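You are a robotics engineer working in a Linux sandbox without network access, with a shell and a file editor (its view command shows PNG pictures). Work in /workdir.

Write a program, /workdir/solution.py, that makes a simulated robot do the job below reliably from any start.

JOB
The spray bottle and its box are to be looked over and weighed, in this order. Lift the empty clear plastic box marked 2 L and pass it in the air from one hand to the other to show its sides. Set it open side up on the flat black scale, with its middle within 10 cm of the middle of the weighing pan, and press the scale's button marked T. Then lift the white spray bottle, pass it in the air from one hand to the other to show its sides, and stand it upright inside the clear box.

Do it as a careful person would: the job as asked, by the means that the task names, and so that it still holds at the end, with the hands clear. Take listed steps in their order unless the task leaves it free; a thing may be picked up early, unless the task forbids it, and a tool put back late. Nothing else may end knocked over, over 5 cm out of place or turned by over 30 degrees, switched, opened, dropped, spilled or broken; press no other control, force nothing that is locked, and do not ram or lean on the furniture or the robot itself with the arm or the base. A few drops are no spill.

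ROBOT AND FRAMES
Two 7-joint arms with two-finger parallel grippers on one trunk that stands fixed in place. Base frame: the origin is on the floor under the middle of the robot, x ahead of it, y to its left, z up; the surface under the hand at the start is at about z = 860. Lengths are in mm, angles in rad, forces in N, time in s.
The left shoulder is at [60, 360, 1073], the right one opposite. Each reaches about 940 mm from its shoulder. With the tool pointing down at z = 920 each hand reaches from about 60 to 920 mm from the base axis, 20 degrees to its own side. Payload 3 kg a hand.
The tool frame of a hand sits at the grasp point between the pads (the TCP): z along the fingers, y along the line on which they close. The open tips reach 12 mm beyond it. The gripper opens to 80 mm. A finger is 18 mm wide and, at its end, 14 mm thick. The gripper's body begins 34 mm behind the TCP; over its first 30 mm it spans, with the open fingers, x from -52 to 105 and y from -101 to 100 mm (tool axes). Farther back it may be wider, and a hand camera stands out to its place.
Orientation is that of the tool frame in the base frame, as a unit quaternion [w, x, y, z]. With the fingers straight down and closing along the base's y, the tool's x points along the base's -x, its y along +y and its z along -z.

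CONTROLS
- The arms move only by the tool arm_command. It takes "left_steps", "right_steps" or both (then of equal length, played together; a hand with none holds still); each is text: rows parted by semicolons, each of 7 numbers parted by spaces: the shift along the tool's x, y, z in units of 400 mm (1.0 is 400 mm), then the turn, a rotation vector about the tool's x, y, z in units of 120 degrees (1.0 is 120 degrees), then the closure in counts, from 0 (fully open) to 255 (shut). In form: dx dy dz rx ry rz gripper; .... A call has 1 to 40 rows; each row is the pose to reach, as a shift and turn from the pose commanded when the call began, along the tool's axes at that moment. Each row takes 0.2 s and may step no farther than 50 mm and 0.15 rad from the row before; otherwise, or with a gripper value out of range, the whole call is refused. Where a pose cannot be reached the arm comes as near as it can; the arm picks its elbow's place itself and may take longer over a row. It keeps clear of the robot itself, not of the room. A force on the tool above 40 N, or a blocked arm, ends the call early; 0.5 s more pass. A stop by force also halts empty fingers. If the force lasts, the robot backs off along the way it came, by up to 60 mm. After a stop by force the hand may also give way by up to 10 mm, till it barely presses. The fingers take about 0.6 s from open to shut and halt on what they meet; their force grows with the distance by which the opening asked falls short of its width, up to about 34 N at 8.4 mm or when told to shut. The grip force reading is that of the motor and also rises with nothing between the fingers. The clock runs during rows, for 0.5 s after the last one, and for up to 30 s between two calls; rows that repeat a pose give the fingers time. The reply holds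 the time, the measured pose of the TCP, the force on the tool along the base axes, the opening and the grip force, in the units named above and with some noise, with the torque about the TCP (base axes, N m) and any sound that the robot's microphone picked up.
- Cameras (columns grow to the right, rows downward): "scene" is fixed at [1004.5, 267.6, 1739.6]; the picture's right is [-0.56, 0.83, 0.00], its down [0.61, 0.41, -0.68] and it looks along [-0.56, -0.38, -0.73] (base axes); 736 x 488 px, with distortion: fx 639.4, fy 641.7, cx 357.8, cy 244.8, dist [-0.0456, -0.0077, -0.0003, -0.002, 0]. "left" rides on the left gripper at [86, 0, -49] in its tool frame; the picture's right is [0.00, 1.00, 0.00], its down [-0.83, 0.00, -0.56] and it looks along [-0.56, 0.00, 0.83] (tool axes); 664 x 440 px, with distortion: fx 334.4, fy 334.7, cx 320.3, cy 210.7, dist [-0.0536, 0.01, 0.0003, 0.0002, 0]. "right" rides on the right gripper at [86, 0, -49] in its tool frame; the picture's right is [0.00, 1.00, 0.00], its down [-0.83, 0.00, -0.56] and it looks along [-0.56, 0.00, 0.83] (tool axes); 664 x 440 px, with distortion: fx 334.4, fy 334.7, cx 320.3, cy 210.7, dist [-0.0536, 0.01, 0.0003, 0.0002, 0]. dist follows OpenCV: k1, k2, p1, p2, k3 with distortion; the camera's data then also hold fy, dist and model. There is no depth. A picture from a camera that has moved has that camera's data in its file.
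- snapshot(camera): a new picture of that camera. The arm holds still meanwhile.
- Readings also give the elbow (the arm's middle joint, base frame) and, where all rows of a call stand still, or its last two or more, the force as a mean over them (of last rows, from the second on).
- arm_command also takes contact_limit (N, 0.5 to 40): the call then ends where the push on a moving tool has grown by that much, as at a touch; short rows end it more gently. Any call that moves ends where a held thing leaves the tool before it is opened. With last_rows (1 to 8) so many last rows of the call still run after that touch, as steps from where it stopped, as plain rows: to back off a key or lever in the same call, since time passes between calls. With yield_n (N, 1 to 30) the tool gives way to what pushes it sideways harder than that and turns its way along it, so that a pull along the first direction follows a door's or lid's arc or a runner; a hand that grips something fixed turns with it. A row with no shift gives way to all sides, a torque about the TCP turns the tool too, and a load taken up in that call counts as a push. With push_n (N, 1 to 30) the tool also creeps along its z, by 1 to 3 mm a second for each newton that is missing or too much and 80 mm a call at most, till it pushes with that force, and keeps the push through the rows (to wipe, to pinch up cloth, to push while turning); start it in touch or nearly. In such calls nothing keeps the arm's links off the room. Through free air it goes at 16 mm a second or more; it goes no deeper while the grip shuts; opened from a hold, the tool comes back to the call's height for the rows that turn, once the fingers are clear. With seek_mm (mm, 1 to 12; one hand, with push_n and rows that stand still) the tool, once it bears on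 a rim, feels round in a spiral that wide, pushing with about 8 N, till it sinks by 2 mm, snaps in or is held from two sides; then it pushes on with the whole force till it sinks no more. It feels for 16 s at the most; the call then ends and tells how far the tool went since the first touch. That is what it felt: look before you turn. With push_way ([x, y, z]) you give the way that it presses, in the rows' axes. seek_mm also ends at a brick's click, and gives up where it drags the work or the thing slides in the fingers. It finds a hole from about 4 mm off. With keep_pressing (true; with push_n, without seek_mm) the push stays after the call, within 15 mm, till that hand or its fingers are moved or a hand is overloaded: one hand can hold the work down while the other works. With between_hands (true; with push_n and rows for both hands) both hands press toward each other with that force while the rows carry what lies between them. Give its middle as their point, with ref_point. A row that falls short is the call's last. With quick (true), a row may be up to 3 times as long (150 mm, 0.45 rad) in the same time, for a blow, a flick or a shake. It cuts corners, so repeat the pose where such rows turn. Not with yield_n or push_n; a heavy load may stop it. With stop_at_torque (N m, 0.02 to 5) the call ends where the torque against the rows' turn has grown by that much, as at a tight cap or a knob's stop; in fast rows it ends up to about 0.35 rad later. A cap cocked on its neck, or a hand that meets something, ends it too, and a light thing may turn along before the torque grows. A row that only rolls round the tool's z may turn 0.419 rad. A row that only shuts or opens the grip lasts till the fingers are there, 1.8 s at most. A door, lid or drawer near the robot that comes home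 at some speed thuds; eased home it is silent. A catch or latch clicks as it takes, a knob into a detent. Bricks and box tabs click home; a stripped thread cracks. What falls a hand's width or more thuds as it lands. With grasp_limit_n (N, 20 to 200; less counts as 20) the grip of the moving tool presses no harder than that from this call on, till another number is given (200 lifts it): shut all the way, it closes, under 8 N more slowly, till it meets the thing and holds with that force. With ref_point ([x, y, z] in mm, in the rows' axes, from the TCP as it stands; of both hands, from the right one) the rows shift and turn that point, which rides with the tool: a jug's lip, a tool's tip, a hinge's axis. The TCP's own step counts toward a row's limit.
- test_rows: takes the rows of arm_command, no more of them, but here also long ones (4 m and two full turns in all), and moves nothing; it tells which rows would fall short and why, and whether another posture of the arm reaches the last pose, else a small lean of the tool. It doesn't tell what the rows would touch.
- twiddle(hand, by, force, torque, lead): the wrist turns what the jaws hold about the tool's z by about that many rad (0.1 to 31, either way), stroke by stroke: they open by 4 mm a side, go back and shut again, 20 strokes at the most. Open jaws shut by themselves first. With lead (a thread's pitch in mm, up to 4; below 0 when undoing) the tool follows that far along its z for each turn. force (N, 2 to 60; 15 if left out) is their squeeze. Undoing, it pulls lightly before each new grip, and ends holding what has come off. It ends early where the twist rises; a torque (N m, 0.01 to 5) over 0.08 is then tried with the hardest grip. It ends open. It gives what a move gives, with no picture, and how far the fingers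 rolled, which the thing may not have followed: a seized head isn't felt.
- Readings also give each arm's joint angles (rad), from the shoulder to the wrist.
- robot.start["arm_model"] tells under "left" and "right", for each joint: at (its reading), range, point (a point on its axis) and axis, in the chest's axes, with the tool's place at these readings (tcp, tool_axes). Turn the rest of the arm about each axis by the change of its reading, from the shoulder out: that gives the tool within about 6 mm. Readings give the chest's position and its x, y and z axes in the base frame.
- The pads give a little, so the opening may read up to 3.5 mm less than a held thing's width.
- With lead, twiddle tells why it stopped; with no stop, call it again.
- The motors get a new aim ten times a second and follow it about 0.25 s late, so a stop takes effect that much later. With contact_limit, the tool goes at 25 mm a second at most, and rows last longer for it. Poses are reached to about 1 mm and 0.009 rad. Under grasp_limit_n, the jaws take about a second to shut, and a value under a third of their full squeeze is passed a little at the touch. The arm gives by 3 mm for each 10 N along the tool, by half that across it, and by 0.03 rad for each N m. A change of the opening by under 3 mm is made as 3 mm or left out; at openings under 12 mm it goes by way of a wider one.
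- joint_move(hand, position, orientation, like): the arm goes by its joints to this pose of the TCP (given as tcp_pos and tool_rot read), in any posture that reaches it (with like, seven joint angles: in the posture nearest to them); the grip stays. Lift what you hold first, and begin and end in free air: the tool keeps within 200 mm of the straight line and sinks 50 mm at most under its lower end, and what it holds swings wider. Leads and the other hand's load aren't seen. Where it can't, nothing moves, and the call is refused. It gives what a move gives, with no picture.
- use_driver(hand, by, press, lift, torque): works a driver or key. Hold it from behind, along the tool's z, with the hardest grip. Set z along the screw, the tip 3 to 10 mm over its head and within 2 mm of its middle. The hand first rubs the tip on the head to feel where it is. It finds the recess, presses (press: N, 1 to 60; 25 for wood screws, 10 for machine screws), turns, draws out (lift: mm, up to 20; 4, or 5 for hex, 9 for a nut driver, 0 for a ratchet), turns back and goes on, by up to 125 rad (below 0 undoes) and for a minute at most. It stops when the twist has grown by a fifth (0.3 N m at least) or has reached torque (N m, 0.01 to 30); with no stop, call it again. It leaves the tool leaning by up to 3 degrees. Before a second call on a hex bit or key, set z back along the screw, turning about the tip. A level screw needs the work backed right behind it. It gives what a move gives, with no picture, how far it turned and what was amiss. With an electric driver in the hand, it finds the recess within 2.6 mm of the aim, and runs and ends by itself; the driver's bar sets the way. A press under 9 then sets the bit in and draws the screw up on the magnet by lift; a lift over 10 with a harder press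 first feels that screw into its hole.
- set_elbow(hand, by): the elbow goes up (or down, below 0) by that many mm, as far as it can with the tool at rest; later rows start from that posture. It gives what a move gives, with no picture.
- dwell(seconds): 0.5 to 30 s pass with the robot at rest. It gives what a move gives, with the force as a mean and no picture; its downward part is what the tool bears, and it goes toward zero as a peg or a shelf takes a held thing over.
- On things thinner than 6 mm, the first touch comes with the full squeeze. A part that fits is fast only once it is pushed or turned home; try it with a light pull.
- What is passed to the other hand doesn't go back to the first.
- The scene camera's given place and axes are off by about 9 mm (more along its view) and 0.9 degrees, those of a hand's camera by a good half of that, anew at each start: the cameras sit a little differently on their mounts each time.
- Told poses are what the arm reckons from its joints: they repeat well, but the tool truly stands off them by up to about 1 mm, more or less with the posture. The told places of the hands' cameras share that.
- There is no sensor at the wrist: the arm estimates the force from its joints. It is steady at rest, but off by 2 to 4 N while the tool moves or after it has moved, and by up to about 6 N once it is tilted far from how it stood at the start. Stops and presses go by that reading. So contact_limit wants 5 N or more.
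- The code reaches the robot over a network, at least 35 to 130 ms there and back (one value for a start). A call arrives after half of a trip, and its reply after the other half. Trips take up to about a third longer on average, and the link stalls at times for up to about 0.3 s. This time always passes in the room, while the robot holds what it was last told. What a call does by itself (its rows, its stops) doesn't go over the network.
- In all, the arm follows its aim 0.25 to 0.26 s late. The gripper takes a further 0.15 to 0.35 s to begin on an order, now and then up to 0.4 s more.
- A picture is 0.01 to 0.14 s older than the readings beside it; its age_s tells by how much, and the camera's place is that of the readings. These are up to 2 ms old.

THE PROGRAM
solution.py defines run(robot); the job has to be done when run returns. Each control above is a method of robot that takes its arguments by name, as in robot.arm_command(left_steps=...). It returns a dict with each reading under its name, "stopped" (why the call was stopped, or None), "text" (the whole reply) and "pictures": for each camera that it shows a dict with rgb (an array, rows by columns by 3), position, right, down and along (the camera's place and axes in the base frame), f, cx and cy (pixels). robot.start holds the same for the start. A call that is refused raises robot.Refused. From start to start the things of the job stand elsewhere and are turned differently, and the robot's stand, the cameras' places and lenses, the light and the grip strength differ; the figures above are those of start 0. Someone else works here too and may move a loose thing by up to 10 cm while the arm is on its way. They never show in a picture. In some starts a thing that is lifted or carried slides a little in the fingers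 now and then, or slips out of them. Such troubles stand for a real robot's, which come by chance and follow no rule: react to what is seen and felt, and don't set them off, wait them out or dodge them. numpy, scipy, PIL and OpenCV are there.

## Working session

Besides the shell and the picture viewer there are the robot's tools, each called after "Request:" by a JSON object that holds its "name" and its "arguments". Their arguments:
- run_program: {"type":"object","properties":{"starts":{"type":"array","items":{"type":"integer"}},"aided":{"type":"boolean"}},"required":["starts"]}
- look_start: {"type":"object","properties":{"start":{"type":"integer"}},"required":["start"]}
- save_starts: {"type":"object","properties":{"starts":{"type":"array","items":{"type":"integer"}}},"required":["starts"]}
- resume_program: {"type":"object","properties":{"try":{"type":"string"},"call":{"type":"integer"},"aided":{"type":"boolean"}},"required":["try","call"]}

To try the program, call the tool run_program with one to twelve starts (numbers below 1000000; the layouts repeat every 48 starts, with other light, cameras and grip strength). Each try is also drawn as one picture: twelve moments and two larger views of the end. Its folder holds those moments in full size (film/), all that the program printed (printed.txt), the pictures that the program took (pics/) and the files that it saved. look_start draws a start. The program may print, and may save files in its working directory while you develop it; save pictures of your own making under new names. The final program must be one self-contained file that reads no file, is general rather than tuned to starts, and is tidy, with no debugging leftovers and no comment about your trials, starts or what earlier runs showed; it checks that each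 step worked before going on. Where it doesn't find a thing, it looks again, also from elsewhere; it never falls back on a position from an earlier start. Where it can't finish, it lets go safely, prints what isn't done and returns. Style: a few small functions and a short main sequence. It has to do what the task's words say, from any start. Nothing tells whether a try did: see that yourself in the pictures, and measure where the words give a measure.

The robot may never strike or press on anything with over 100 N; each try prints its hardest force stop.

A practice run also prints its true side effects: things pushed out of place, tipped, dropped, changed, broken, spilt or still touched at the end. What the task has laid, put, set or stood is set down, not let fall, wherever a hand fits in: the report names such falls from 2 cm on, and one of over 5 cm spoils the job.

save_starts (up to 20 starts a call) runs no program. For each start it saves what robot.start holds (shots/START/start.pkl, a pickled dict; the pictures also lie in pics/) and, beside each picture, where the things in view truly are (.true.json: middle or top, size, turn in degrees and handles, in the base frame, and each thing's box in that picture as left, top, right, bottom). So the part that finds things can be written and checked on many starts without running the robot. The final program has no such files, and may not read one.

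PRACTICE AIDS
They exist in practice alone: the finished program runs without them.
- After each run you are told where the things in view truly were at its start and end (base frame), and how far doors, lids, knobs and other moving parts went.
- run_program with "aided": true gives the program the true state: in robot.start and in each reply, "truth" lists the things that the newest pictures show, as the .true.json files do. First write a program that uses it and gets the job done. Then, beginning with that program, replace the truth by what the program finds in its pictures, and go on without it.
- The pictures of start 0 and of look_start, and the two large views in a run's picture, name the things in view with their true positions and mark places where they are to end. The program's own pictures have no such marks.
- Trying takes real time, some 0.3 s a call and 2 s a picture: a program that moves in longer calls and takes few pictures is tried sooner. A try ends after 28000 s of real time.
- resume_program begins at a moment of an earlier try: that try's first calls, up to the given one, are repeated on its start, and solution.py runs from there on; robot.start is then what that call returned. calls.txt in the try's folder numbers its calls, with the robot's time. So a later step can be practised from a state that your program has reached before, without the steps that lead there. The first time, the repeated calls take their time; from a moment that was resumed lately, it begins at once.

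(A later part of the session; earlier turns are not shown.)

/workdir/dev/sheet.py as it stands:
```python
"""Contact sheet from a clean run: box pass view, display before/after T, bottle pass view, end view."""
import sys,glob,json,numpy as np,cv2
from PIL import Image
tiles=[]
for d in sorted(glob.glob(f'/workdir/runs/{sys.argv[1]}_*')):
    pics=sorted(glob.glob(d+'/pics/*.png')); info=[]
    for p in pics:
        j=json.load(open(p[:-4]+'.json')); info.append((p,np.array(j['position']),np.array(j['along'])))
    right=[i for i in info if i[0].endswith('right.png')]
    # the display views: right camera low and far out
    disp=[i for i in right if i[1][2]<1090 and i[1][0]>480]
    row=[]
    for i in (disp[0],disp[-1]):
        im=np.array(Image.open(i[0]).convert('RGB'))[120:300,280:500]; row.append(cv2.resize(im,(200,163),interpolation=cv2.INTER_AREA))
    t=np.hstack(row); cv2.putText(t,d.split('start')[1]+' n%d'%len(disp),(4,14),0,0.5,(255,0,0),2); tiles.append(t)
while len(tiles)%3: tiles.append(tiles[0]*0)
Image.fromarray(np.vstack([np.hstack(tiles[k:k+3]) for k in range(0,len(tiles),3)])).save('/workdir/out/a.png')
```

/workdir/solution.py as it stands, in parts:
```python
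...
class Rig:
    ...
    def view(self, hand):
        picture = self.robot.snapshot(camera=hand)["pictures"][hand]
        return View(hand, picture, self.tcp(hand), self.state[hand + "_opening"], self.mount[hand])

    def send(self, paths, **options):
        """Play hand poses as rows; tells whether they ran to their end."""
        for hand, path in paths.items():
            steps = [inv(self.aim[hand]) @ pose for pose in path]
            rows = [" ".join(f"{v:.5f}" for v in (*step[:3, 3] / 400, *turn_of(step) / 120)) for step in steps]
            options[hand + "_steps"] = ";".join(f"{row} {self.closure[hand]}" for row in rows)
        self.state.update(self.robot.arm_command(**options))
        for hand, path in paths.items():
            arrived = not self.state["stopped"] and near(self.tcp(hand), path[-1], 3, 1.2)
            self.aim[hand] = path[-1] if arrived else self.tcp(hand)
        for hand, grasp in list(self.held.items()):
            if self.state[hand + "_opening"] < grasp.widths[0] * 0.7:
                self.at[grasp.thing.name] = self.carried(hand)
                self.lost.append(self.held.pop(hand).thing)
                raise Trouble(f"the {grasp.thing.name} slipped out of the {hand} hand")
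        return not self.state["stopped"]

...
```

View /workdir/out/a.png

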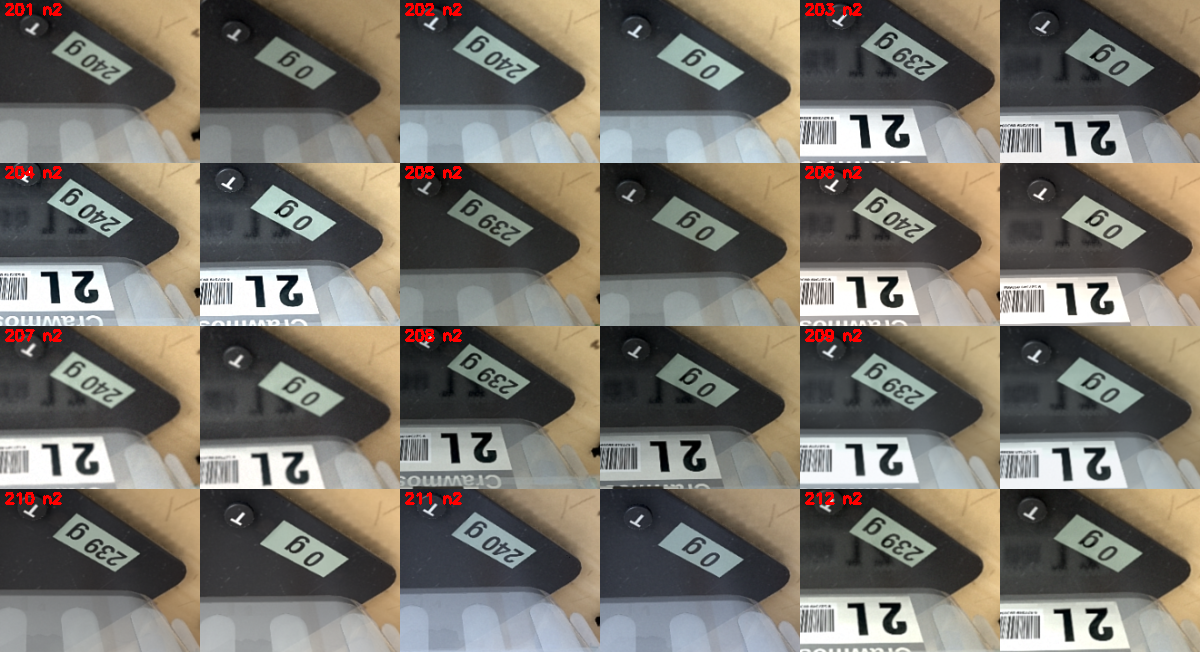

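Request:
{"name": "run_program", "arguments": {"starts": [213,214,215,216,217,218,219,220,221,222,223,224]}}

```text
start 213: the program ran to its end; ended at 211 s after 102 calls; force stops 0; side effects: none; picture: runs/035_start213/film.png
truly, at the start (base frame, mm): finished parts box middle [464.0, 47.0, 901.0], turned -82.0 degrees; bench scale pan top [783.0, -150.0, 878.0], turned -90.0 degrees; bench scale tare button middle [679.0, -205.0, 879.0], slid to -0.0 (shut 0.0, open 2.0); spray bottle middle [582.0, -264.0, 995.0], turned -124.0 degrees; tray top [464.0, 47.0, 864.0], turned -82.0 degrees; spray bottle trigger middle [603.0, -234.0, 1085.0], turned to -0.0 degrees (shut 0.0, open 20.0); print head middle [891.0, -451.0, 1080.0], slid to 90.0 (shut 0.0, open 100.0); thick printed peg middle [655.0, 105.0, 875.0], turned -90.0 degrees; filament scrap middle [683.0, -278.0, 861.0], turned -60.0 degrees; printed peg middle [670.0, 155.0, 875.0], turned -90.0 degrees; printer file button middle [752.0, -444.0, 889.0], slid to -0.0 (shut 0.0, open 2.0); printer heat button middle [752.0, -476.0, 889.0], slid to -0.0 (shut 0.0, open 2.0); printer print button middle [752.0, -508.0, 889.0], slid to -0.0 (shut 0.0, open 2.0); printed hook middle [681.0, 34.0, 864.0], turned -140.0 degrees; printer power switch middle [751.0, -548.0, 888.0], turned to -11.0 degrees (shut -11.0, open 11.0); index card middle [680.0, 285.0, 861.0], turned -94.0 degrees
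truly, at the end (base frame, mm): finished parts box middle [788.0, -118.0, 919.0], turned -54.0 degrees; bench scale pan top [783.0, -150.0, 878.0], turned -90.0 degrees; bench scale tare button middle [679.0, -205.0, 879.0], slid to -0.0 (shut 0.0, open 2.0); spray bottle middle [779.0, -101.0, 1017.0], turned 134.0 degrees; tray top [788.0, -118.0, 882.0], turned -54.0 degrees
truly, parts that move: bench scale tare button slides from 0 (shut) to 2 (open) mm: -0 at the start, -0 to 2 on the way, -0 at the end; spray bottle trigger turns from 0 (shut) to 20 (open) degrees: -0 at the start, -0 to -0 on the way, -0 at the end; print head slides from 0 (shut) to 100 (open) mm: 90 at the start, 90 to 90 on the way, 90 at the end; printer file button slides from 0 (shut) to 2 (open) mm: -0 at the start, -0 to -0 on the way, -0 at the end; printer heat button slides from 0 (shut) to 2 (open) mm: -0 at the start, -0 to -0 on the way, -0 at the end; printer print button slides from 0 (shut) to 2 (open) mm: -0 at the start, -0 to -0 on the way, -0 at the end; printer power switch turns from -11 (shut) to 11 (open) degrees: -11 at the start, -11 to -11 on the way, -11 at the end; printer spool turns from 0 (shut) to 360 (open) degrees: -0 at the start, -0 to -0 on the way, -0 at the end
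Done: the bottle stands in the tared box on the scale.

start 214: the program ran to its end; ended at 309 s after 151 calls; force stops 0; side effects: none; picture: runs/035_start214/film.png
truly, at the start (base frame, mm): finished parts box middle [507.0, 375.0, 901.0], turned 85.0 degrees; bench scale pan top [783.0, -100.0, 878.0], turned -90.0 degrees; bench scale tare button middle [679.0, -155.0, 879.0], slid to -0.0 (shut 0.0, open 2.0); spray bottle middle [575.0, -156.0, 995.0], turned -48.0 degrees; tray top [507.0, 375.0, 864.0], turned 85.0 degrees; spray bottle trigger middle [551.0, -129.0, 1085.0], turned to -0.0 degrees (shut 0.0, open 20.0); printed peg middle [670.0, 205.0, 875.0], turned -90.0 degrees; thick printed peg middle [655.0, 155.0, 875.0], turned -90.0 degrees; index card middle [680.0, 335.0, 861.0], turned -94.0 degrees; printed hook middle [681.0, 84.0, 864.0], turned -140.0 degrees; bench scale middle [765.0, -100.0, 869.0], turned -90.0 degrees; index card middle [685.0, 485.0, 861.0], turned -87.0 degrees; printed hook middle [751.0, 171.0, 864.0], turned -65.0 degrees; printed base plate middle [785.0, 315.0, 866.0], turned -86.0 degrees; printed test cube middle [760.0, 65.0, 870.0], turned -75.0 degrees
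truly, at the end (base frame, mm): finished parts box middle [788.0, -67.0, 919.0], turned 126.0 degrees; bench scale pan top [783.0, -100.0, 878.0], turned -90.0 degrees; bench scale tare button middle [679.0, -155.0, 879.0], slid to -0.0 (shut 0.0, open 2.0); spray bottle middle [777.0, -53.0, 1017.0], turned 133.0 degrees; tray top [788.0, -67.0, 882.0], turned 126.0 degrees
truly, parts that move: bench scale tare button slides from 0 (shut) to 2 (open) mm: -0 at the start, -0 to 2 on the way, -0 at the end; spray bottle trigger turns from 0 (shut) to 20 (open) degrees: -0 at the start, -0 to -0 on the way, -0 at the end; print head slides from 0 (shut) to 100 (open) mm: 90 at the start, 90 to 90 on the way, 90 at the end; printer spool turns from 0 (shut) to 360 (open) degrees: -0 at the start, -0 to -0 on the way, -0 at the end; printer file button slides from 0 (shut) to 2 (open) mm: -0 at the start, -0 to -0 on the way, -0 at the end; printer heat button slides from 0 (shut) to 2 (open) mm: -0 at the start, -0 to -0 on the way, -0 at the end; printer print button slides from 0 (shut) to 2 (open) mm: -0 at the start, -0 to -0 on the way, -0 at the end; print bed slides from -32 (shut) to 32 (open) mm: 0 at the start, 0 to 0 on the way, 0 at the end
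Trouble while trying to stand the bottle out of the way to the scale: the bottle slipped out of the right hand
Trouble while trying to stand the bottle out of the way to the scale: the bottle slipped out of the right hand
Trouble while trying to pass the box from the left hand to the right: the box slipped out of the left hand
Done: the bottle stands in the tared box on the scale.

start 215: the program ran to its end; ended at 225 s after 105 calls; force stops 0; side effects: none; picture: runs/035_start215/film.png
truly, at the start (base frame, mm): finished parts box middle [471.0, 106.0, 901.0], turned 164.0 degrees; bench scale pan top [783.0, -200.0, 878.0], turned -90.0 degrees; bench scale tare button middle [679.0, -255.0, 879.0], slid to -0.0 (shut 0.0, open 2.0); spray bottle middle [588.0, -349.0, 995.0], turned 95.0 degrees; tray top [471.0, 106.0, 864.0], turned 164.0 degrees; spray bottle trigger middle [591.0, -385.0, 1085.0], turned to -0.0 degrees (shut 0.0, open 20.0); filament scrap middle [683.0, -328.0, 861.0], turned -60.0 degrees; printer file button middle [752.0, -494.0, 889.0], slid to -0.0 (shut 0.0, open 2.0); bench scale middle [765.0, -200.0, 869.0], turned -90.0 degrees; printer heat button middle [752.0, -526.0, 889.0], slid to -0.0 (shut 0.0, open 2.0); printer print button middle [752.0, -558.0, 889.0], slid to -0.0 (shut 0.0, open 2.0); print head middle [891.0, -502.0, 1080.0], slid to 90.0 (shut 0.0, open 100.0); thick printed peg middle [655.0, 55.0, 875.0], turned -90.0 degrees
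truly, at the end (base frame, mm): finished parts box middle [791.0, -167.0, 919.0], turned -54.0 degrees; bench scale pan top [783.0, -200.0, 878.0], turned -90.0 degrees; bench scale tare button middle [679.0, -255.0, 879.0], slid to -0.0 (shut 0.0, open 2.0); spray bottle middle [782.0, -152.0, 1017.0], turned 134.0 degrees; tray top [791.0, -167.0, 882.0], turned -54.0 degrees
truly, parts that move: bench scale tare button slides from 0 (shut) to 2 (open) mm: -0 at the start, -0 to 2 on the way, -0 at the end; spray bottle trigger turns from 0 (shut) to 20 (open) degrees: -0 at the start, -0 to -0 on the way, -0 at the end; printer file button slides from 0 (shut) to 2 (open) mm: -0 at the start, -0 to -0 on the way, -0 at the end; printer heat button slides from 0 (shut) to 2 (open) mm: -0 at the start, -0 to -0 on the way, -0 at the end; printer print button slides from 0 (shut) to 2 (open) mm: -0 at the start, -0 to -0 on the way, -0 at the end; print head slides from 0 (shut) to 100 (open) mm: 90 at the start, 90 to 90 on the way, 90 at the end; printer spool turns from 0 (shut) to 360 (open) degrees: -0 at the start, -0 to -0 on the way, -0 at the end; print bed slides from -32 (shut) to 32 (open) mm: 0 at the start, 0 to 0 on the way, 0 at the end
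Done: the bottle stands in the tared box on the scale.

start 216: the program ran to its end; ended at 217 s after 103 calls; force stops 0; side effects: none; picture: runs/035_start216/film.png
truly, at the start (base frame, mm): finished parts box middle [432.0, 231.0, 901.0], turned -171.0 degrees; bench scale pan top [733.0, -150.0, 878.0], turned -90.0 degrees; bench scale tare button middle [629.0, -205.0, 879.0], slid to -0.0 (shut 0.0, open 2.0); spray bottle middle [441.0, -152.0, 995.0], turned -55.0 degrees; tray top [432.0, 231.0, 864.0], turned -171.0 degrees; spray bottle trigger middle [420.0, -122.0, 1085.0], turned to -0.0 degrees (shut 0.0, open 20.0); print head middle [841.0, -452.0, 1080.0], slid to 90.0 (shut 0.0, open 100.0); printed peg middle [620.0, 155.0, 875.0], turned -90.0 degrees; filament scrap middle [633.0, -278.0, 861.0], turned -60.0 degrees; thick printed peg middle [605.0, 105.0, 875.0], turned -90.0 degrees; printer file button middle [702.0, -444.0, 889.0], slid to -0.0 (shut 0.0, open 2.0); index card middle [630.0, 285.0, 861.0], turned -94.0 degrees; printed hook middle [701.0, 121.0, 864.0], turned -65.0 degrees; printer heat button middle [702.0, -476.0, 889.0], slid to -0.0 (shut 0.0, open 2.0); printed base plate middle [735.0, 265.0, 866.0], turned -86.0 degrees; print bed middle [820.0, -450.0, 933.0], slid to 0.0 (shut -32.0, open 32.0)
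truly, at the end (base frame, mm): finished parts box middle [740.0, -119.0, 919.0], turned -55.0 degrees; bench scale pan top [733.0, -150.0, 878.0], turned -90.0 degrees; bench scale tare button middle [629.0, -205.0, 879.0], slid to -0.0 (shut 0.0, open 2.0); spray bottle middle [729.0, -103.0, 1017.0], turned 134.0 degrees; tray top [740.0, -119.0, 882.0], turned -55.0 degrees; spray bottle trigger middle [754.0, -129.0, 1107.0], turned to -0.0 degrees (shut 0.0, open 20.0)
truly, parts that move: bench scale tare button slides from 0 (shut) to 2 (open) mm: -0 at the start, -0 to 2 on the way, -0 at the end; spray bottle trigger turns from 0 (shut) to 20 (open) degrees: -0 at the start, -0 to -0 on the way, -0 at the end; print head slides from 0 (shut) to 100 (open) mm: 90 at the start, 90 to 90 on the way, 90 at the end; printer file button slides from 0 (shut) to 2 (open) mm: -0 at the start, -0 to -0 on the way, -0 at the end; printer heat button slides from 0 (shut) to 2 (open) mm: -0 at the start, -0 to -0 on the way, -0 at the end; print bed slides from -32 (shut) to 32 (open) mm: 0 at the start, 0 to 0 on the way, 0 at the end; printer spool turns from 0 (shut) to 360 (open) degrees: -0 at the start, -0 to -0 on the way, -0 at the end; printer print button slides from 0 (shut) to 2 (open) mm: -0 at the start, -0 to -0 on the way, -0 at the end
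Done: the bottle stands in the tared box on the scale.

start 217: the program ran to its end; ended at 223 s after 102 calls; force stops 0; side effects: none; picture: runs/035_start217/film.png
truly, at the start (base frame, mm): finished parts box middle [551.0, 286.0, 901.0], turned 115.0 degrees; bench scale pan top [833.0, -150.0, 878.0], turned -90.0 degrees; bench scale tare button middle [729.0, -205.0, 879.0], slid to -0.0 (shut 0.0, open 2.0); spray bottle middle [611.0, -76.0, 995.0], turned -79.0 degrees; tray top [551.0, 286.0, 864.0], turned 115.0 degrees; spray bottle trigger middle [604.0, -40.0, 1085.0], turned to -0.0 degrees (shut 0.0, open 20.0); printed peg middle [720.0, 155.0, 875.0], turned -90.0 degrees; thick printed peg middle [705.0, 105.0, 875.0], turned -90.0 degrees; index card middle [730.0, 285.0, 861.0], turned -94.0 degrees; printed hook middle [731.0, 34.0, 864.0], turned -140.0 degrees; index card middle [735.0, 435.0, 861.0], turned -87.0 degrees; printed hook middle [801.0, 121.0, 864.0], turned -65.0 degrees; printed base plate middle [835.0, 265.0, 866.0], turned -86.0 degrees; printed test cube middle [810.0, 15.0, 870.0], turned -75.0 degrees; filament scrap middle [733.0, -278.0, 861.0], turned -60.0 degrees; index card middle [840.0, 430.0, 861.0], turned -97.0 degrees
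truly, at the end (base frame, mm): finished parts box middle [838.0, -119.0, 919.0], turned 125.0 degrees; bench scale pan top [833.0, -150.0, 878.0], turned -90.0 degrees; bench scale tare button middle [729.0, -205.0, 879.0], slid to -0.0 (shut 0.0, open 2.0); spray bottle middle [824.0, -104.0, 1017.0], turned 134.0 degrees; tray top [838.0, -119.0, 882.0], turned 125.0 degrees
truly, parts that move: bench scale tare button slides from 0 (shut) to 2 (open) mm: -0 at the start, -0 to 2 on the way, -0 at the end; spray bottle trigger turns from 0 (shut) to 20 (open) degrees: -0 at the start, -0 to -0 on the way, -0 at the end; print head slides from 0 (shut) to 100 (open) mm: 90 at the start, 90 to 90 on the way, 90 at the end; print bed slides from -32 (shut) to 32 (open) mm: 0 at the start, 0 to 0 on the way, 0 at the end; printer carriage slides from -55 (shut) to 30 (open) mm: 0 at the start, 0 to 0 on the way, 0 at the end; printer spool turns from 0 (shut) to 360 (open) degrees: -0 at the start, -0 to -0 on the way, -0 at the end; printer power switch turns from -11 (shut) to 11 (open) degrees: -11 at the start, -11 to -11 on the way, -11 at the end; printer file button slides from 0 (shut) to 2 (open) mm: -0 at the start, -0 to -0 on the way, -0 at the end
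Done: the bottle stands in the tared box on the scale.

start 218: the program ran to its end; ended at 224 s after 104 calls; force stops 0; side effects: none; picture: runs/035_start218/film.png
truly, at the start (base frame, mm): finished parts box middle [432.0, 409.0, 901.0], turned -69.0 degrees; bench scale pan top [733.0, -100.0, 878.0], turned -90.0 degrees; bench scale tare button middle [629.0, -155.0, 879.0], slid to -0.0 (shut 0.0, open 2.0); spray bottle middle [512.0, -29.0, 995.0], turned -113.0 degrees; tray top [432.0, 409.0, 864.0], turned -69.0 degrees; spray bottle trigger middle [526.0, 5.0, 1085.0], turned to -0.0 degrees (shut 0.0, open 20.0); bench scale middle [715.0, -100.0, 869.0], turned -90.0 degrees; filament scrap middle [633.0, -228.0, 861.0], turned -60.0 degrees; printed hook middle [631.0, 84.0, 864.0], turned -140.0 degrees; printed test cube middle [710.0, 65.0, 870.0], turned -75.0 degrees; filament scrap middle [809.0, -202.0, 861.0], turned 20.0 degrees; thick printed peg middle [605.0, 155.0, 875.0], turned -90.0 degrees; index card middle [630.0, 335.0, 861.0], turned -94.0 degrees; print head middle [841.0, -402.0, 1080.0], slid to 90.0 (shut 0.0, open 100.0); printed peg middle [620.0, 205.0, 875.0], turned -90.0 degrees; printed hook middle [701.0, 171.0, 864.0], turned -65.0 degrees
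truly, at the end (base frame, mm): finished parts box middle [739.0, -67.0, 919.0], turned -54.0 degrees; bench scale tare button middle [629.0, -155.0, 879.0], slid to -0.0 (shut 0.0, open 2.0); spray bottle middle [731.0, -52.0, 1017.0], turned 134.0 degrees; tray top [739.0, -67.0, 882.0], turned -54.0 degrees
truly, parts that move: bench scale tare button slides from 0 (shut) to 2 (open) mm: -0 at the start, -0 to 2 on the way, -0 at the end; spray bottle trigger turns from 0 (shut) to 20 (open) degrees: -0 at the start, -0 to -0 on the way, -0 at the end; print head slides from 0 (shut) to 100 (open) mm: 90 at the start, 90 to 90 on the way, 90 at the end; printer file button slides from 0 (shut) to 2 (open) mm: -0 at the start, -0 to -0 on the way, -0 at the end; printer spool turns from 0 (shut) to 360 (open) degrees: -0 at the start, -0 to -0 on the way, -0 at the end; printer heat button slides from 0 (shut) to 2 (open) mm: -0 at the start, -0 to -0 on the way, -0 at the end; printer power switch turns from -11 (shut) to 11 (open) degrees: -11 at the start, -11 to -11 on the way, -11 at the end; print bed slides from -32 (shut) to 32 (open) mm: 0 at the start, 0 to 0 on the way, 0 at the end
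Done: the bottle stands in the tared box on the scale.

start 219: the program ran to its end; ended at 230 s after 108 calls; force stops 0; side effects: none; picture: runs/035_start219/film.png
truly, at the start (base frame, mm): finished parts box middle [454.0, 239.0, 901.0], turned -92.0 degrees; bench scale pan top [783.0, -200.0, 878.0], turned -90.0 degrees; bench scale tare button middle [679.0, -255.0, 879.0], slid to -0.0 (shut 0.0, open 2.0); spray bottle middle [521.0, -275.0, 995.0], turned -159.0 degrees; tray top [454.0, 239.0, 864.0], turned -92.0 degrees; spray bottle trigger middle [555.0, -262.0, 1085.0], turned to -0.0 degrees (shut 0.0, open 20.0); printed peg middle [670.0, 105.0, 875.0], turned -90.0 degrees; thick printed peg middle [655.0, 55.0, 875.0], turned -90.0 degrees; index card middle [680.0, 235.0, 861.0], turned -94.0 degrees; filament scrap middle [683.0, -328.0, 861.0], turned -60.0 degrees; printed hook middle [681.0, -16.0, 864.0], turned -140.0 degrees; printed hook middle [751.0, 71.0, 864.0], turned -65.0 degrees; printed base plate middle [785.0, 215.0, 866.0], turned -86.0 degrees; index card middle [685.0, 385.0, 861.0], turned -87.0 degrees; bench scale middle [765.0, -200.0, 869.0], turned -90.0 degrees; printed test cube middle [760.0, -35.0, 870.0], turned -75.0 degrees
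truly, at the end (base frame, mm): finished parts box middle [788.0, -166.0, 919.0], turned -55.0 degrees; bench scale pan top [783.0, -200.0, 878.0], turned -90.0 degrees; bench scale tare button middle [679.0, -255.0, 879.0], slid to -0.0 (shut 0.0, open 2.0); spray bottle middle [779.0, -151.0, 1017.0], turned 134.0 degrees; tray top [788.0, -166.0, 882.0], turned -55.0 degrees
truly, parts that move: bench scale tare button slides from 0 (shut) to 2 (open) mm: -0 at the start, -0 to 2 on the way, -0 at the end; spray bottle trigger turns from 0 (shut) to 20 (open) degrees: -0 at the start, -0 to -0 on the way, -0 at the end; printer file button slides from 0 (shut) to 2 (open) mm: -0 at the start, -0 to -0 on the way, -0 at the end; printer heat button slides from 0 (shut) to 2 (open) mm: -0 at the start, -0 to -0 on the way, -0 at the end; printer print button slides from 0 (shut) to 2 (open) mm: -0 at the start, -0 to -0 on the way, -0 at the end; print head slides from 0 (shut) to 100 (open) mm: 90 at the start, 90 to 90 on the way, 90 at the end; printer spool turns from 0 (shut) to 360 (open) degrees: -0 at the start, -0 to -0 on the way, -0 at the end; printer power switch turns from -11 (shut) to 11 (open) degrees: -11 at the start, -11 to -11 on the way, -11 at the end
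Done: the bottle stands in the tared box on the scale.

start 220: the program ran to its end; ended at 220 s after 104 calls; force stops 0; side effects: none; picture: runs/035_start220/film.png
truly, at the start (base frame, mm): finished parts box middle [582.0, 277.0, 901.0], turned 85.0 degrees; bench scale pan top [833.0, -150.0, 878.0], turned -90.0 degrees; bench scale tare button middle [729.0, -205.0, 879.0], slid to -0.0 (shut 0.0, open 2.0); spray bottle middle [495.0, -245.0, 995.0], turned -109.0 degrees; tray top [582.0, 277.0, 864.0], turned 85.0 degrees; spray bottle trigger middle [507.0, -210.0, 1085.0], turned to -0.0 degrees (shut 0.0, open 20.0); index card middle [730.0, 285.0, 861.0], turned -94.0 degrees; printed peg middle [720.0, 155.0, 875.0], turned -90.0 degrees; index card middle [735.0, 435.0, 861.0], turned -87.0 degrees; thick printed peg middle [705.0, 105.0, 875.0], turned -90.0 degrees; filament scrap middle [733.0, -278.0, 861.0], turned -60.0 degrees; printed base plate middle [835.0, 265.0, 866.0], turned -86.0 degrees; printed hook middle [801.0, 121.0, 864.0], turned -65.0 degrees; index card middle [840.0, 430.0, 861.0], turned -97.0 degrees; printed hook middle [731.0, 34.0, 864.0], turned -140.0 degrees; bench scale middle [815.0, -150.0, 869.0], turned -90.0 degrees
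truly, at the end (base frame, mm): finished parts box middle [840.0, -119.0, 919.0], turned 126.0 degrees; bench scale pan top [833.0, -150.0, 878.0], turned -90.0 degrees; bench scale tare button middle [729.0, -205.0, 879.0], slid to -0.0 (shut 0.0, open 2.0); spray bottle middle [827.0, -106.0, 1017.0], turned 134.0 degrees; tray top [840.0, -119.0, 882.0], turned 126.0 degrees
truly, parts that move: bench scale tare button slides from 0 (shut) to 2 (open) mm: -0 at the start, -0 to 2 on the way, -0 at the end; spray bottle trigger turns from 0 (shut) to 20 (open) degrees: -0 at the start, -0 to -0 on the way, -0 at the end; printer power switch turns from -11 (shut) to 11 (open) degrees: -11 at the start, -11 to -11 on the way, -11 at the end; print bed slides from -32 (shut) to 32 (open) mm: 0 at the start, 0 to 0 on the way, 0 at the end; printer carriage slides from -55 (shut) to 30 (open) mm: 0 at the start, 0 to 0 on the way, 0 at the end; printer print button slides from 0 (shut) to 2 (open) mm: -0 at the start, -0 to -0 on the way, -0 at the end; bent steel tab turns from -20 (shut) to 70 (open) degrees: 40 at the start, 40 to 40 on the way, 40 at the end; printer file button slides from 0 (shut) to 2 (open) mm: -0 at the start, -0 to -0 on the way, -0 at the end
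Done: the bottle stands in the tared box on the scale.

start 221: the program ran to its end; ended at 236 s after 111 calls; force stops 0; side effects: none; picture: runs/035_start221/film.png
truly, at the start (base frame, mm): finished parts box middle [557.0, 76.0, 901.0], turned -75.0 degrees; bench scale pan top [833.0, -200.0, 878.0], turned -90.0 degrees; bench scale tare button middle [729.0, -255.0, 879.0], slid to -0.0 (shut 0.0, open 2.0); spray bottle middle [648.0, -291.0, 995.0], turned -82.0 degrees; tray top [557.0, 76.0, 864.0], turned -75.0 degrees; spray bottle trigger middle [642.0, -254.0, 1085.0], turned to -0.0 degrees (shut 0.0, open 20.0); thick printed peg middle [705.0, 55.0, 875.0], turned -90.0 degrees; printed peg middle [720.0, 105.0, 875.0], turned -90.0 degrees; printed hook middle [731.0, -16.0, 864.0], turned -140.0 degrees; index card middle [730.0, 235.0, 861.0], turned -94.0 degrees
truly, at the end (base frame, mm): finished parts box middle [839.0, -165.0, 919.0], turned -55.0 degrees; bench scale pan top [833.0, -200.0, 878.0], turned -90.0 degrees; bench scale tare button middle [729.0, -255.0, 879.0], slid to -0.0 (shut 0.0, open 2.0); spray bottle middle [829.0, -149.0, 1017.0], turned 133.0 degrees; tray top [839.0, -165.0, 882.0], turned -55.0 degrees
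truly, parts that move: bench scale tare button slides from 0 (shut) to 2 (open) mm: -0 at the start, -0 to 2 on the way, -0 at the end; spray bottle trigger turns from 0 (shut) to 20 (open) degrees: -0 at the start, -0 to -0 on the way, -0 at the end; print head slides from 0 (shut) to 100 (open) mm: 90 at the start, 90 to 90 on the way, 90 at the end; printer spool turns from 0 (shut) to 360 (open) degrees: -0 at the start, -0 to -0 on the way, -0 at the end; printer file button slides from 0 (shut) to 2 (open) mm: -0 at the start, -0 to -0 on the way, -0 at the end; printer heat button slides from 0 (shut) to 2 (open) mm: -0 at the start, -0 to -0 on the way, -0 at the end; print bed slides from -32 (shut) to 32 (open) mm: 0 at the start, 0 to 0 on the way, 0 at the end; printer print button slides from 0 (shut) to 2 (open) mm: -0 at the start, -0 to -0 on the way, -0 at the end
Done: the bottle stands in the tared box on the scale.

start 222: the program ran to its end; ended at 228 s after 106 calls; force stops 0; side effects: none; picture: runs/035_start222/film.png
truly, at the start (base frame, mm): finished parts box middle [480.0, 172.0, 901.0], turned -170.0 degrees; bench scale pan top [783.0, -200.0, 878.0], turned -90.0 degrees; bench scale tare button middle [679.0, -255.0, 879.0], slid to -0.0 (shut 0.0, open 2.0); spray bottle middle [516.0, -271.0, 995.0], turned 141.0 degrees; tray top [480.0, 172.0, 864.0], turned -170.0 degrees; spray bottle trigger middle [544.0, -294.0, 1085.0], turned to -0.0 degrees (shut 0.0, open 20.0); thick printed peg middle [655.0, 55.0, 875.0], turned -90.0 degrees; printed peg middle [670.0, 105.0, 875.0], turned -90.0 degrees; index card middle [680.0, 235.0, 861.0], turned -94.0 degrees; printed hook middle [681.0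, -16.0, 864.0], turned -140.0 degrees; filament scrap middle [683.0, -328.0, 861.0], turned -60.0 degrees; printed hook middle [751.0, 71.0, 864.0], turned -65.0 degrees; printed base plate middle [785.0, 215.0, 866.0], turned -86.0 degrees; printed test cube middle [760.0, -35.0, 870.0], turned -75.0 degrees; print head middle [891.0, -501.0, 1080.0], slid to 90.0 (shut 0.0, open 100.0); bench scale middle [765.0, -200.0, 869.0], turned -90.0 degrees
truly, at the end (base frame, mm): finished parts box middle [788.0, -167.0, 919.0], turned -54.0 degrees; bench scale pan top [783.0, -200.0, 878.0], turned -90.0 degrees; bench scale tare button middle [679.0, -255.0, 879.0], slid to -0.0 (shut 0.0, open 2.0); spray bottle middle [779.0, -153.0, 1017.0], turned 134.0 degrees; tray top [788.0, -167.0, 882.0], turned -54.0 degrees
truly, parts that move: bench scale tare button slides from 0 (shut) to 2 (open) mm: -0 at the start, -0 to 2 on the way, -0 at the end; spray bottle trigger turns from 0 (shut) to 20 (open) degrees: -0 at the start, -0 to -0 on the way, -0 at the end; print head slides from 0 (shut) to 100 (open) mm: 90 at the start, 90 to 90 on the way, 90 at the end; printer file button slides from 0 (shut) to 2 (open) mm: -0 at the start, -0 to -0 on the way, -0 at the end; printer heat button slides from 0 (shut) to 2 (open) mm: -0 at the start, -0 to -0 on the way, -0 at the end; printer spool turns from 0 (shut) to 360 (open) degrees: -0 at the start, -0 to -0 on the way, -0 at the end; printer power switch turns from -11 (shut) to 11 (open) degrees: -11 at the start, -11 to -11 on the way, -11 at the end; print bed slides from -32 (shut) to 32 (open) mm: 0 at the start, 0 to 0 on the way, 0 at the end
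Done: the bottle stands in the tared box on the scale.

start 223: the program ran to its end; ended at 217 s after 104 calls; force stops 0; side effects: none; picture: runs/035_start223/film.png
truly, at the start (base frame, mm): finished parts box middle [451.0, 137.0, 901.0], turned 85.0 degrees; bench scale pan top [783.0, -100.0, 878.0], turned -90.0 degrees; bench scale tare button middle [679.0, -155.0, 879.0], slid to -0.0 (shut 0.0, open 2.0); spray bottle middle [455.0, -130.0, 995.0], turned 16.0 degrees; tray top [451.0, 137.0, 864.0], turned 85.0 degrees; print head middle [891.0, -402.0, 1080.0], slid to 90.0 (shut 0.0, open 100.0); filament scrap middle [683.0, -228.0, 861.0], turned -60.0 degrees; printer file button middle [752.0, -394.0, 889.0], slid to -0.0 (shut 0.0, open 2.0); printer heat button middle [752.0, -426.0, 889.0], slid to -0.0 (shut 0.0, open 2.0); printer print button middle [752.0, -458.0, 889.0], slid to -0.0 (shut 0.0, open 2.0); print bed middle [870.0, -400.0, 933.0], slid to 0.0 (shut -32.0, open 32.0); printer spool middle [958.0, -400.0, 1138.0], turned to -0.0 degrees (shut 0.0, open 360.0); bench scale middle [765.0, -100.0, 869.0], turned -90.0 degrees; small filament printer middle [879.0, -400.0, 1030.0], turned -90.0 degrees; printer carriage middle [890.0, -383.0, 923.0], slid to 0.0 (shut -55.0, open 30.0); printer power switch middle [751.0, -498.0, 888.0], turned to -11.0 degrees (shut -11.0, open 11.0)
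truly, at the end (base frame, mm): finished parts box middle [789.0, -67.0, 919.0], turned 126.0 degrees; bench scale tare button middle [679.0, -155.0, 879.0], slid to -0.0 (shut 0.0, open 2.0); spray bottle middle [774.0, -56.0, 1017.0], turned 134.0 degrees; tray top [789.0, -67.0, 882.0], turned 126.0 degrees
truly, parts that move: bench scale tare button slides from 0 (shut) to 2 (open) mm: -0 at the start, -0 to 2 on the way, -0 at the end; print head slides from 0 (shut) to 100 (open) mm: 90 at the start, 90 to 90 on the way, 90 at the end; printer file button slides from 0 (shut) to 2 (open) mm: -0 at the start, -0 to -0 on the way, -0 at the end; printer heat button slides from 0 (shut) to 2 (open) mm: -0 at the start, -0 to -0 on the way, -0 at the end; printer print button slides from 0 (shut) to 2 (open) mm: -0 at the start, -0 to -0 on the way, -0 at the end; print bed slides from -32 (shut) to 32 (open) mm: 0 at the start, 0 to 0 on the way, 0 at the end; printer spool turns from 0 (shut) to 360 (open) degrees: -0 at the start, -0 to -0 on the way, -0 at the end; printer carriage slides from -55 (shut) to 30 (open) mm: 0 at the start, 0 to 0 on the way, 0 at the end
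Done: the bottle stands in the tared box on the scale.

start 224: the program ran to its end; ended at 225 s after 104 calls; force stops 0; side effects: none; picture: runs/035_start224/film.png
truly, at the start (base frame, mm): finished parts box middle [498.0, 348.0, 901.0], turned 114.0 degrees; bench scale pan top [783.0, -150.0, 878.0], turned -90.0 degrees; bench scale tare button middle [679.0, -205.0, 879.0], slid to -0.0 (shut 0.0, open 2.0); spray bottle middle [445.0, -266.0, 995.0], turned -17.0 degrees; tray top [498.0, 348.0, 864.0], turned 114.0 degrees; filament scrap middle [683.0, -278.0, 861.0], turned -60.0 degrees; bench scale middle [765.0, -150.0, 869.0], turned -90.0 degrees; print head middle [891.0, -452.0, 1080.0], slid to 90.0 (shut 0.0, open 100.0); printer file button middle [752.0, -444.0, 889.0], slid to -0.0 (shut 0.0, open 2.0); filament scrap middle [859.0, -252.0, 861.0], turned 20.0 degrees; index card middle [680.0, 285.0, 861.0], turned -94.0 degrees; printer heat button middle [752.0, -476.0, 889.0], slid to -0.0 (shut 0.0, open 2.0); print bed middle [870.0, -450.0, 933.0], slid to 0.0 (shut -32.0, open 32.0); printed hook middle [681.0, 34.0, 864.0], turned -140.0 degrees; printed test cube middle [760.0, 15.0, 870.0], turned -75.0 degrees; printer carriage middle [890.0, -433.0, 923.0], slid to 0.0 (shut -55.0, open 30.0)
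truly, at the end (base frame, mm): finished parts box middle [790.0, -118.0, 919.0], turned 125.0 degrees; bench scale pan top [783.0, -150.0, 878.0], turned -90.0 degrees; bench scale tare button middle [679.0, -205.0, 879.0], slid to -0.0 (shut 0.0, open 2.0); spray bottle middle [779.0, -104.0, 1017.0], turned 134.0 degrees; tray top [790.0, -118.0, 882.0], turned 125.0 degrees
truly, parts that move: bench scale tare button slides from 0 (shut) to 2 (open) mm: -0 at the start, -0 to 2 on the way, -0 at the end; print head slides from 0 (shut) to 100 (open) mm: 90 at the start, 90 to 90 on the way, 90 at the end; printer file button slides from 0 (shut) to 2 (open) mm: -0 at the start, -0 to -0 on the way, -0 at the end; printer heat button slides from 0 (shut) to 2 (open) mm: -0 at the start, -0 to -0 on the way, -0 at the end; print bed slides from -32 (shut) to 32 (open) mm: 0 at the start, 0 to 0 on the way, 0 at the end; printer carriage slides from -55 (shut) to 30 (open) mm: 0 at the start, 0 to 0 on the way, 0 at the end; spray bottle trigger turns from 0 (shut) to 20 (open) degrees: -0 at the start, -0 to -0 on the way, -0 at the end; printer spool turns from 0 (shut) to 360 (open) degrees: -0 at the start, -0 to -0 on the way, -0 at the end
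Done: the bottle stands in the tared box on the scale.
```

```bash
cd /workdir
python3 dev/sheet.py 035; sed -n 13,75p runs/035_start214/calls.txt | tr '\n' ';' | sed 's/arm_command/A/g; s/snapshot/S/g'; md5sum solution.py
```

```text
13 17.0 s S;14 17.1 s S;15 28.1 s A;16 28.2 s S;17 30.0 s A;18 30.1 s S;19 32.0 s A;20 32.1 s S;21 35.2 s A;22 37.6 s A;23 39.5 s A;24 41.5 s A;25 43.8 s A;26 46.2 s A;27 49.0 s A;28 51.4 s A;29 51.5 s S;30 55.2 s A;31 55.3 s S;32 57.2 s A;33 57.3 s S;34 59.1 s A;35 59.2 s S;36 62.2 s A;37 64.2 s A;38 66.2 s A;39 68.2 s A;40 70.7 s A;41 73.5 s A;42 75.8 s A;43 76.0 s S;44 79.6 s A;45 79.7 s S;46 81.6 s A;47 81.7 s S;48 83.5 s A;49 83.6 s S;50 86.7 s A;51 88.8 s A;52 91.0 s A;53 95.8 s A;54 98.9 s A;55 100.9 s A;56 103.3 s A;57 103.4 s S;58 106.9 s A;59 111.2 s A;60 111.3 s S;61 113.9 s A;62 114.0 s S;63 115.9 s A;64 116.0 s S;65 119.0 s A;66 121.0 s A;67 123.3 s A;68 127.5 s A;69 129.5 s A;70 133.5 s A;71 134.1 s A;72 136.1 s A;73 138.6 s A;74 140.8 s A;75 143.4 s A;ccbaf4b97506b902b149c33de0ef9825  solution.py
```

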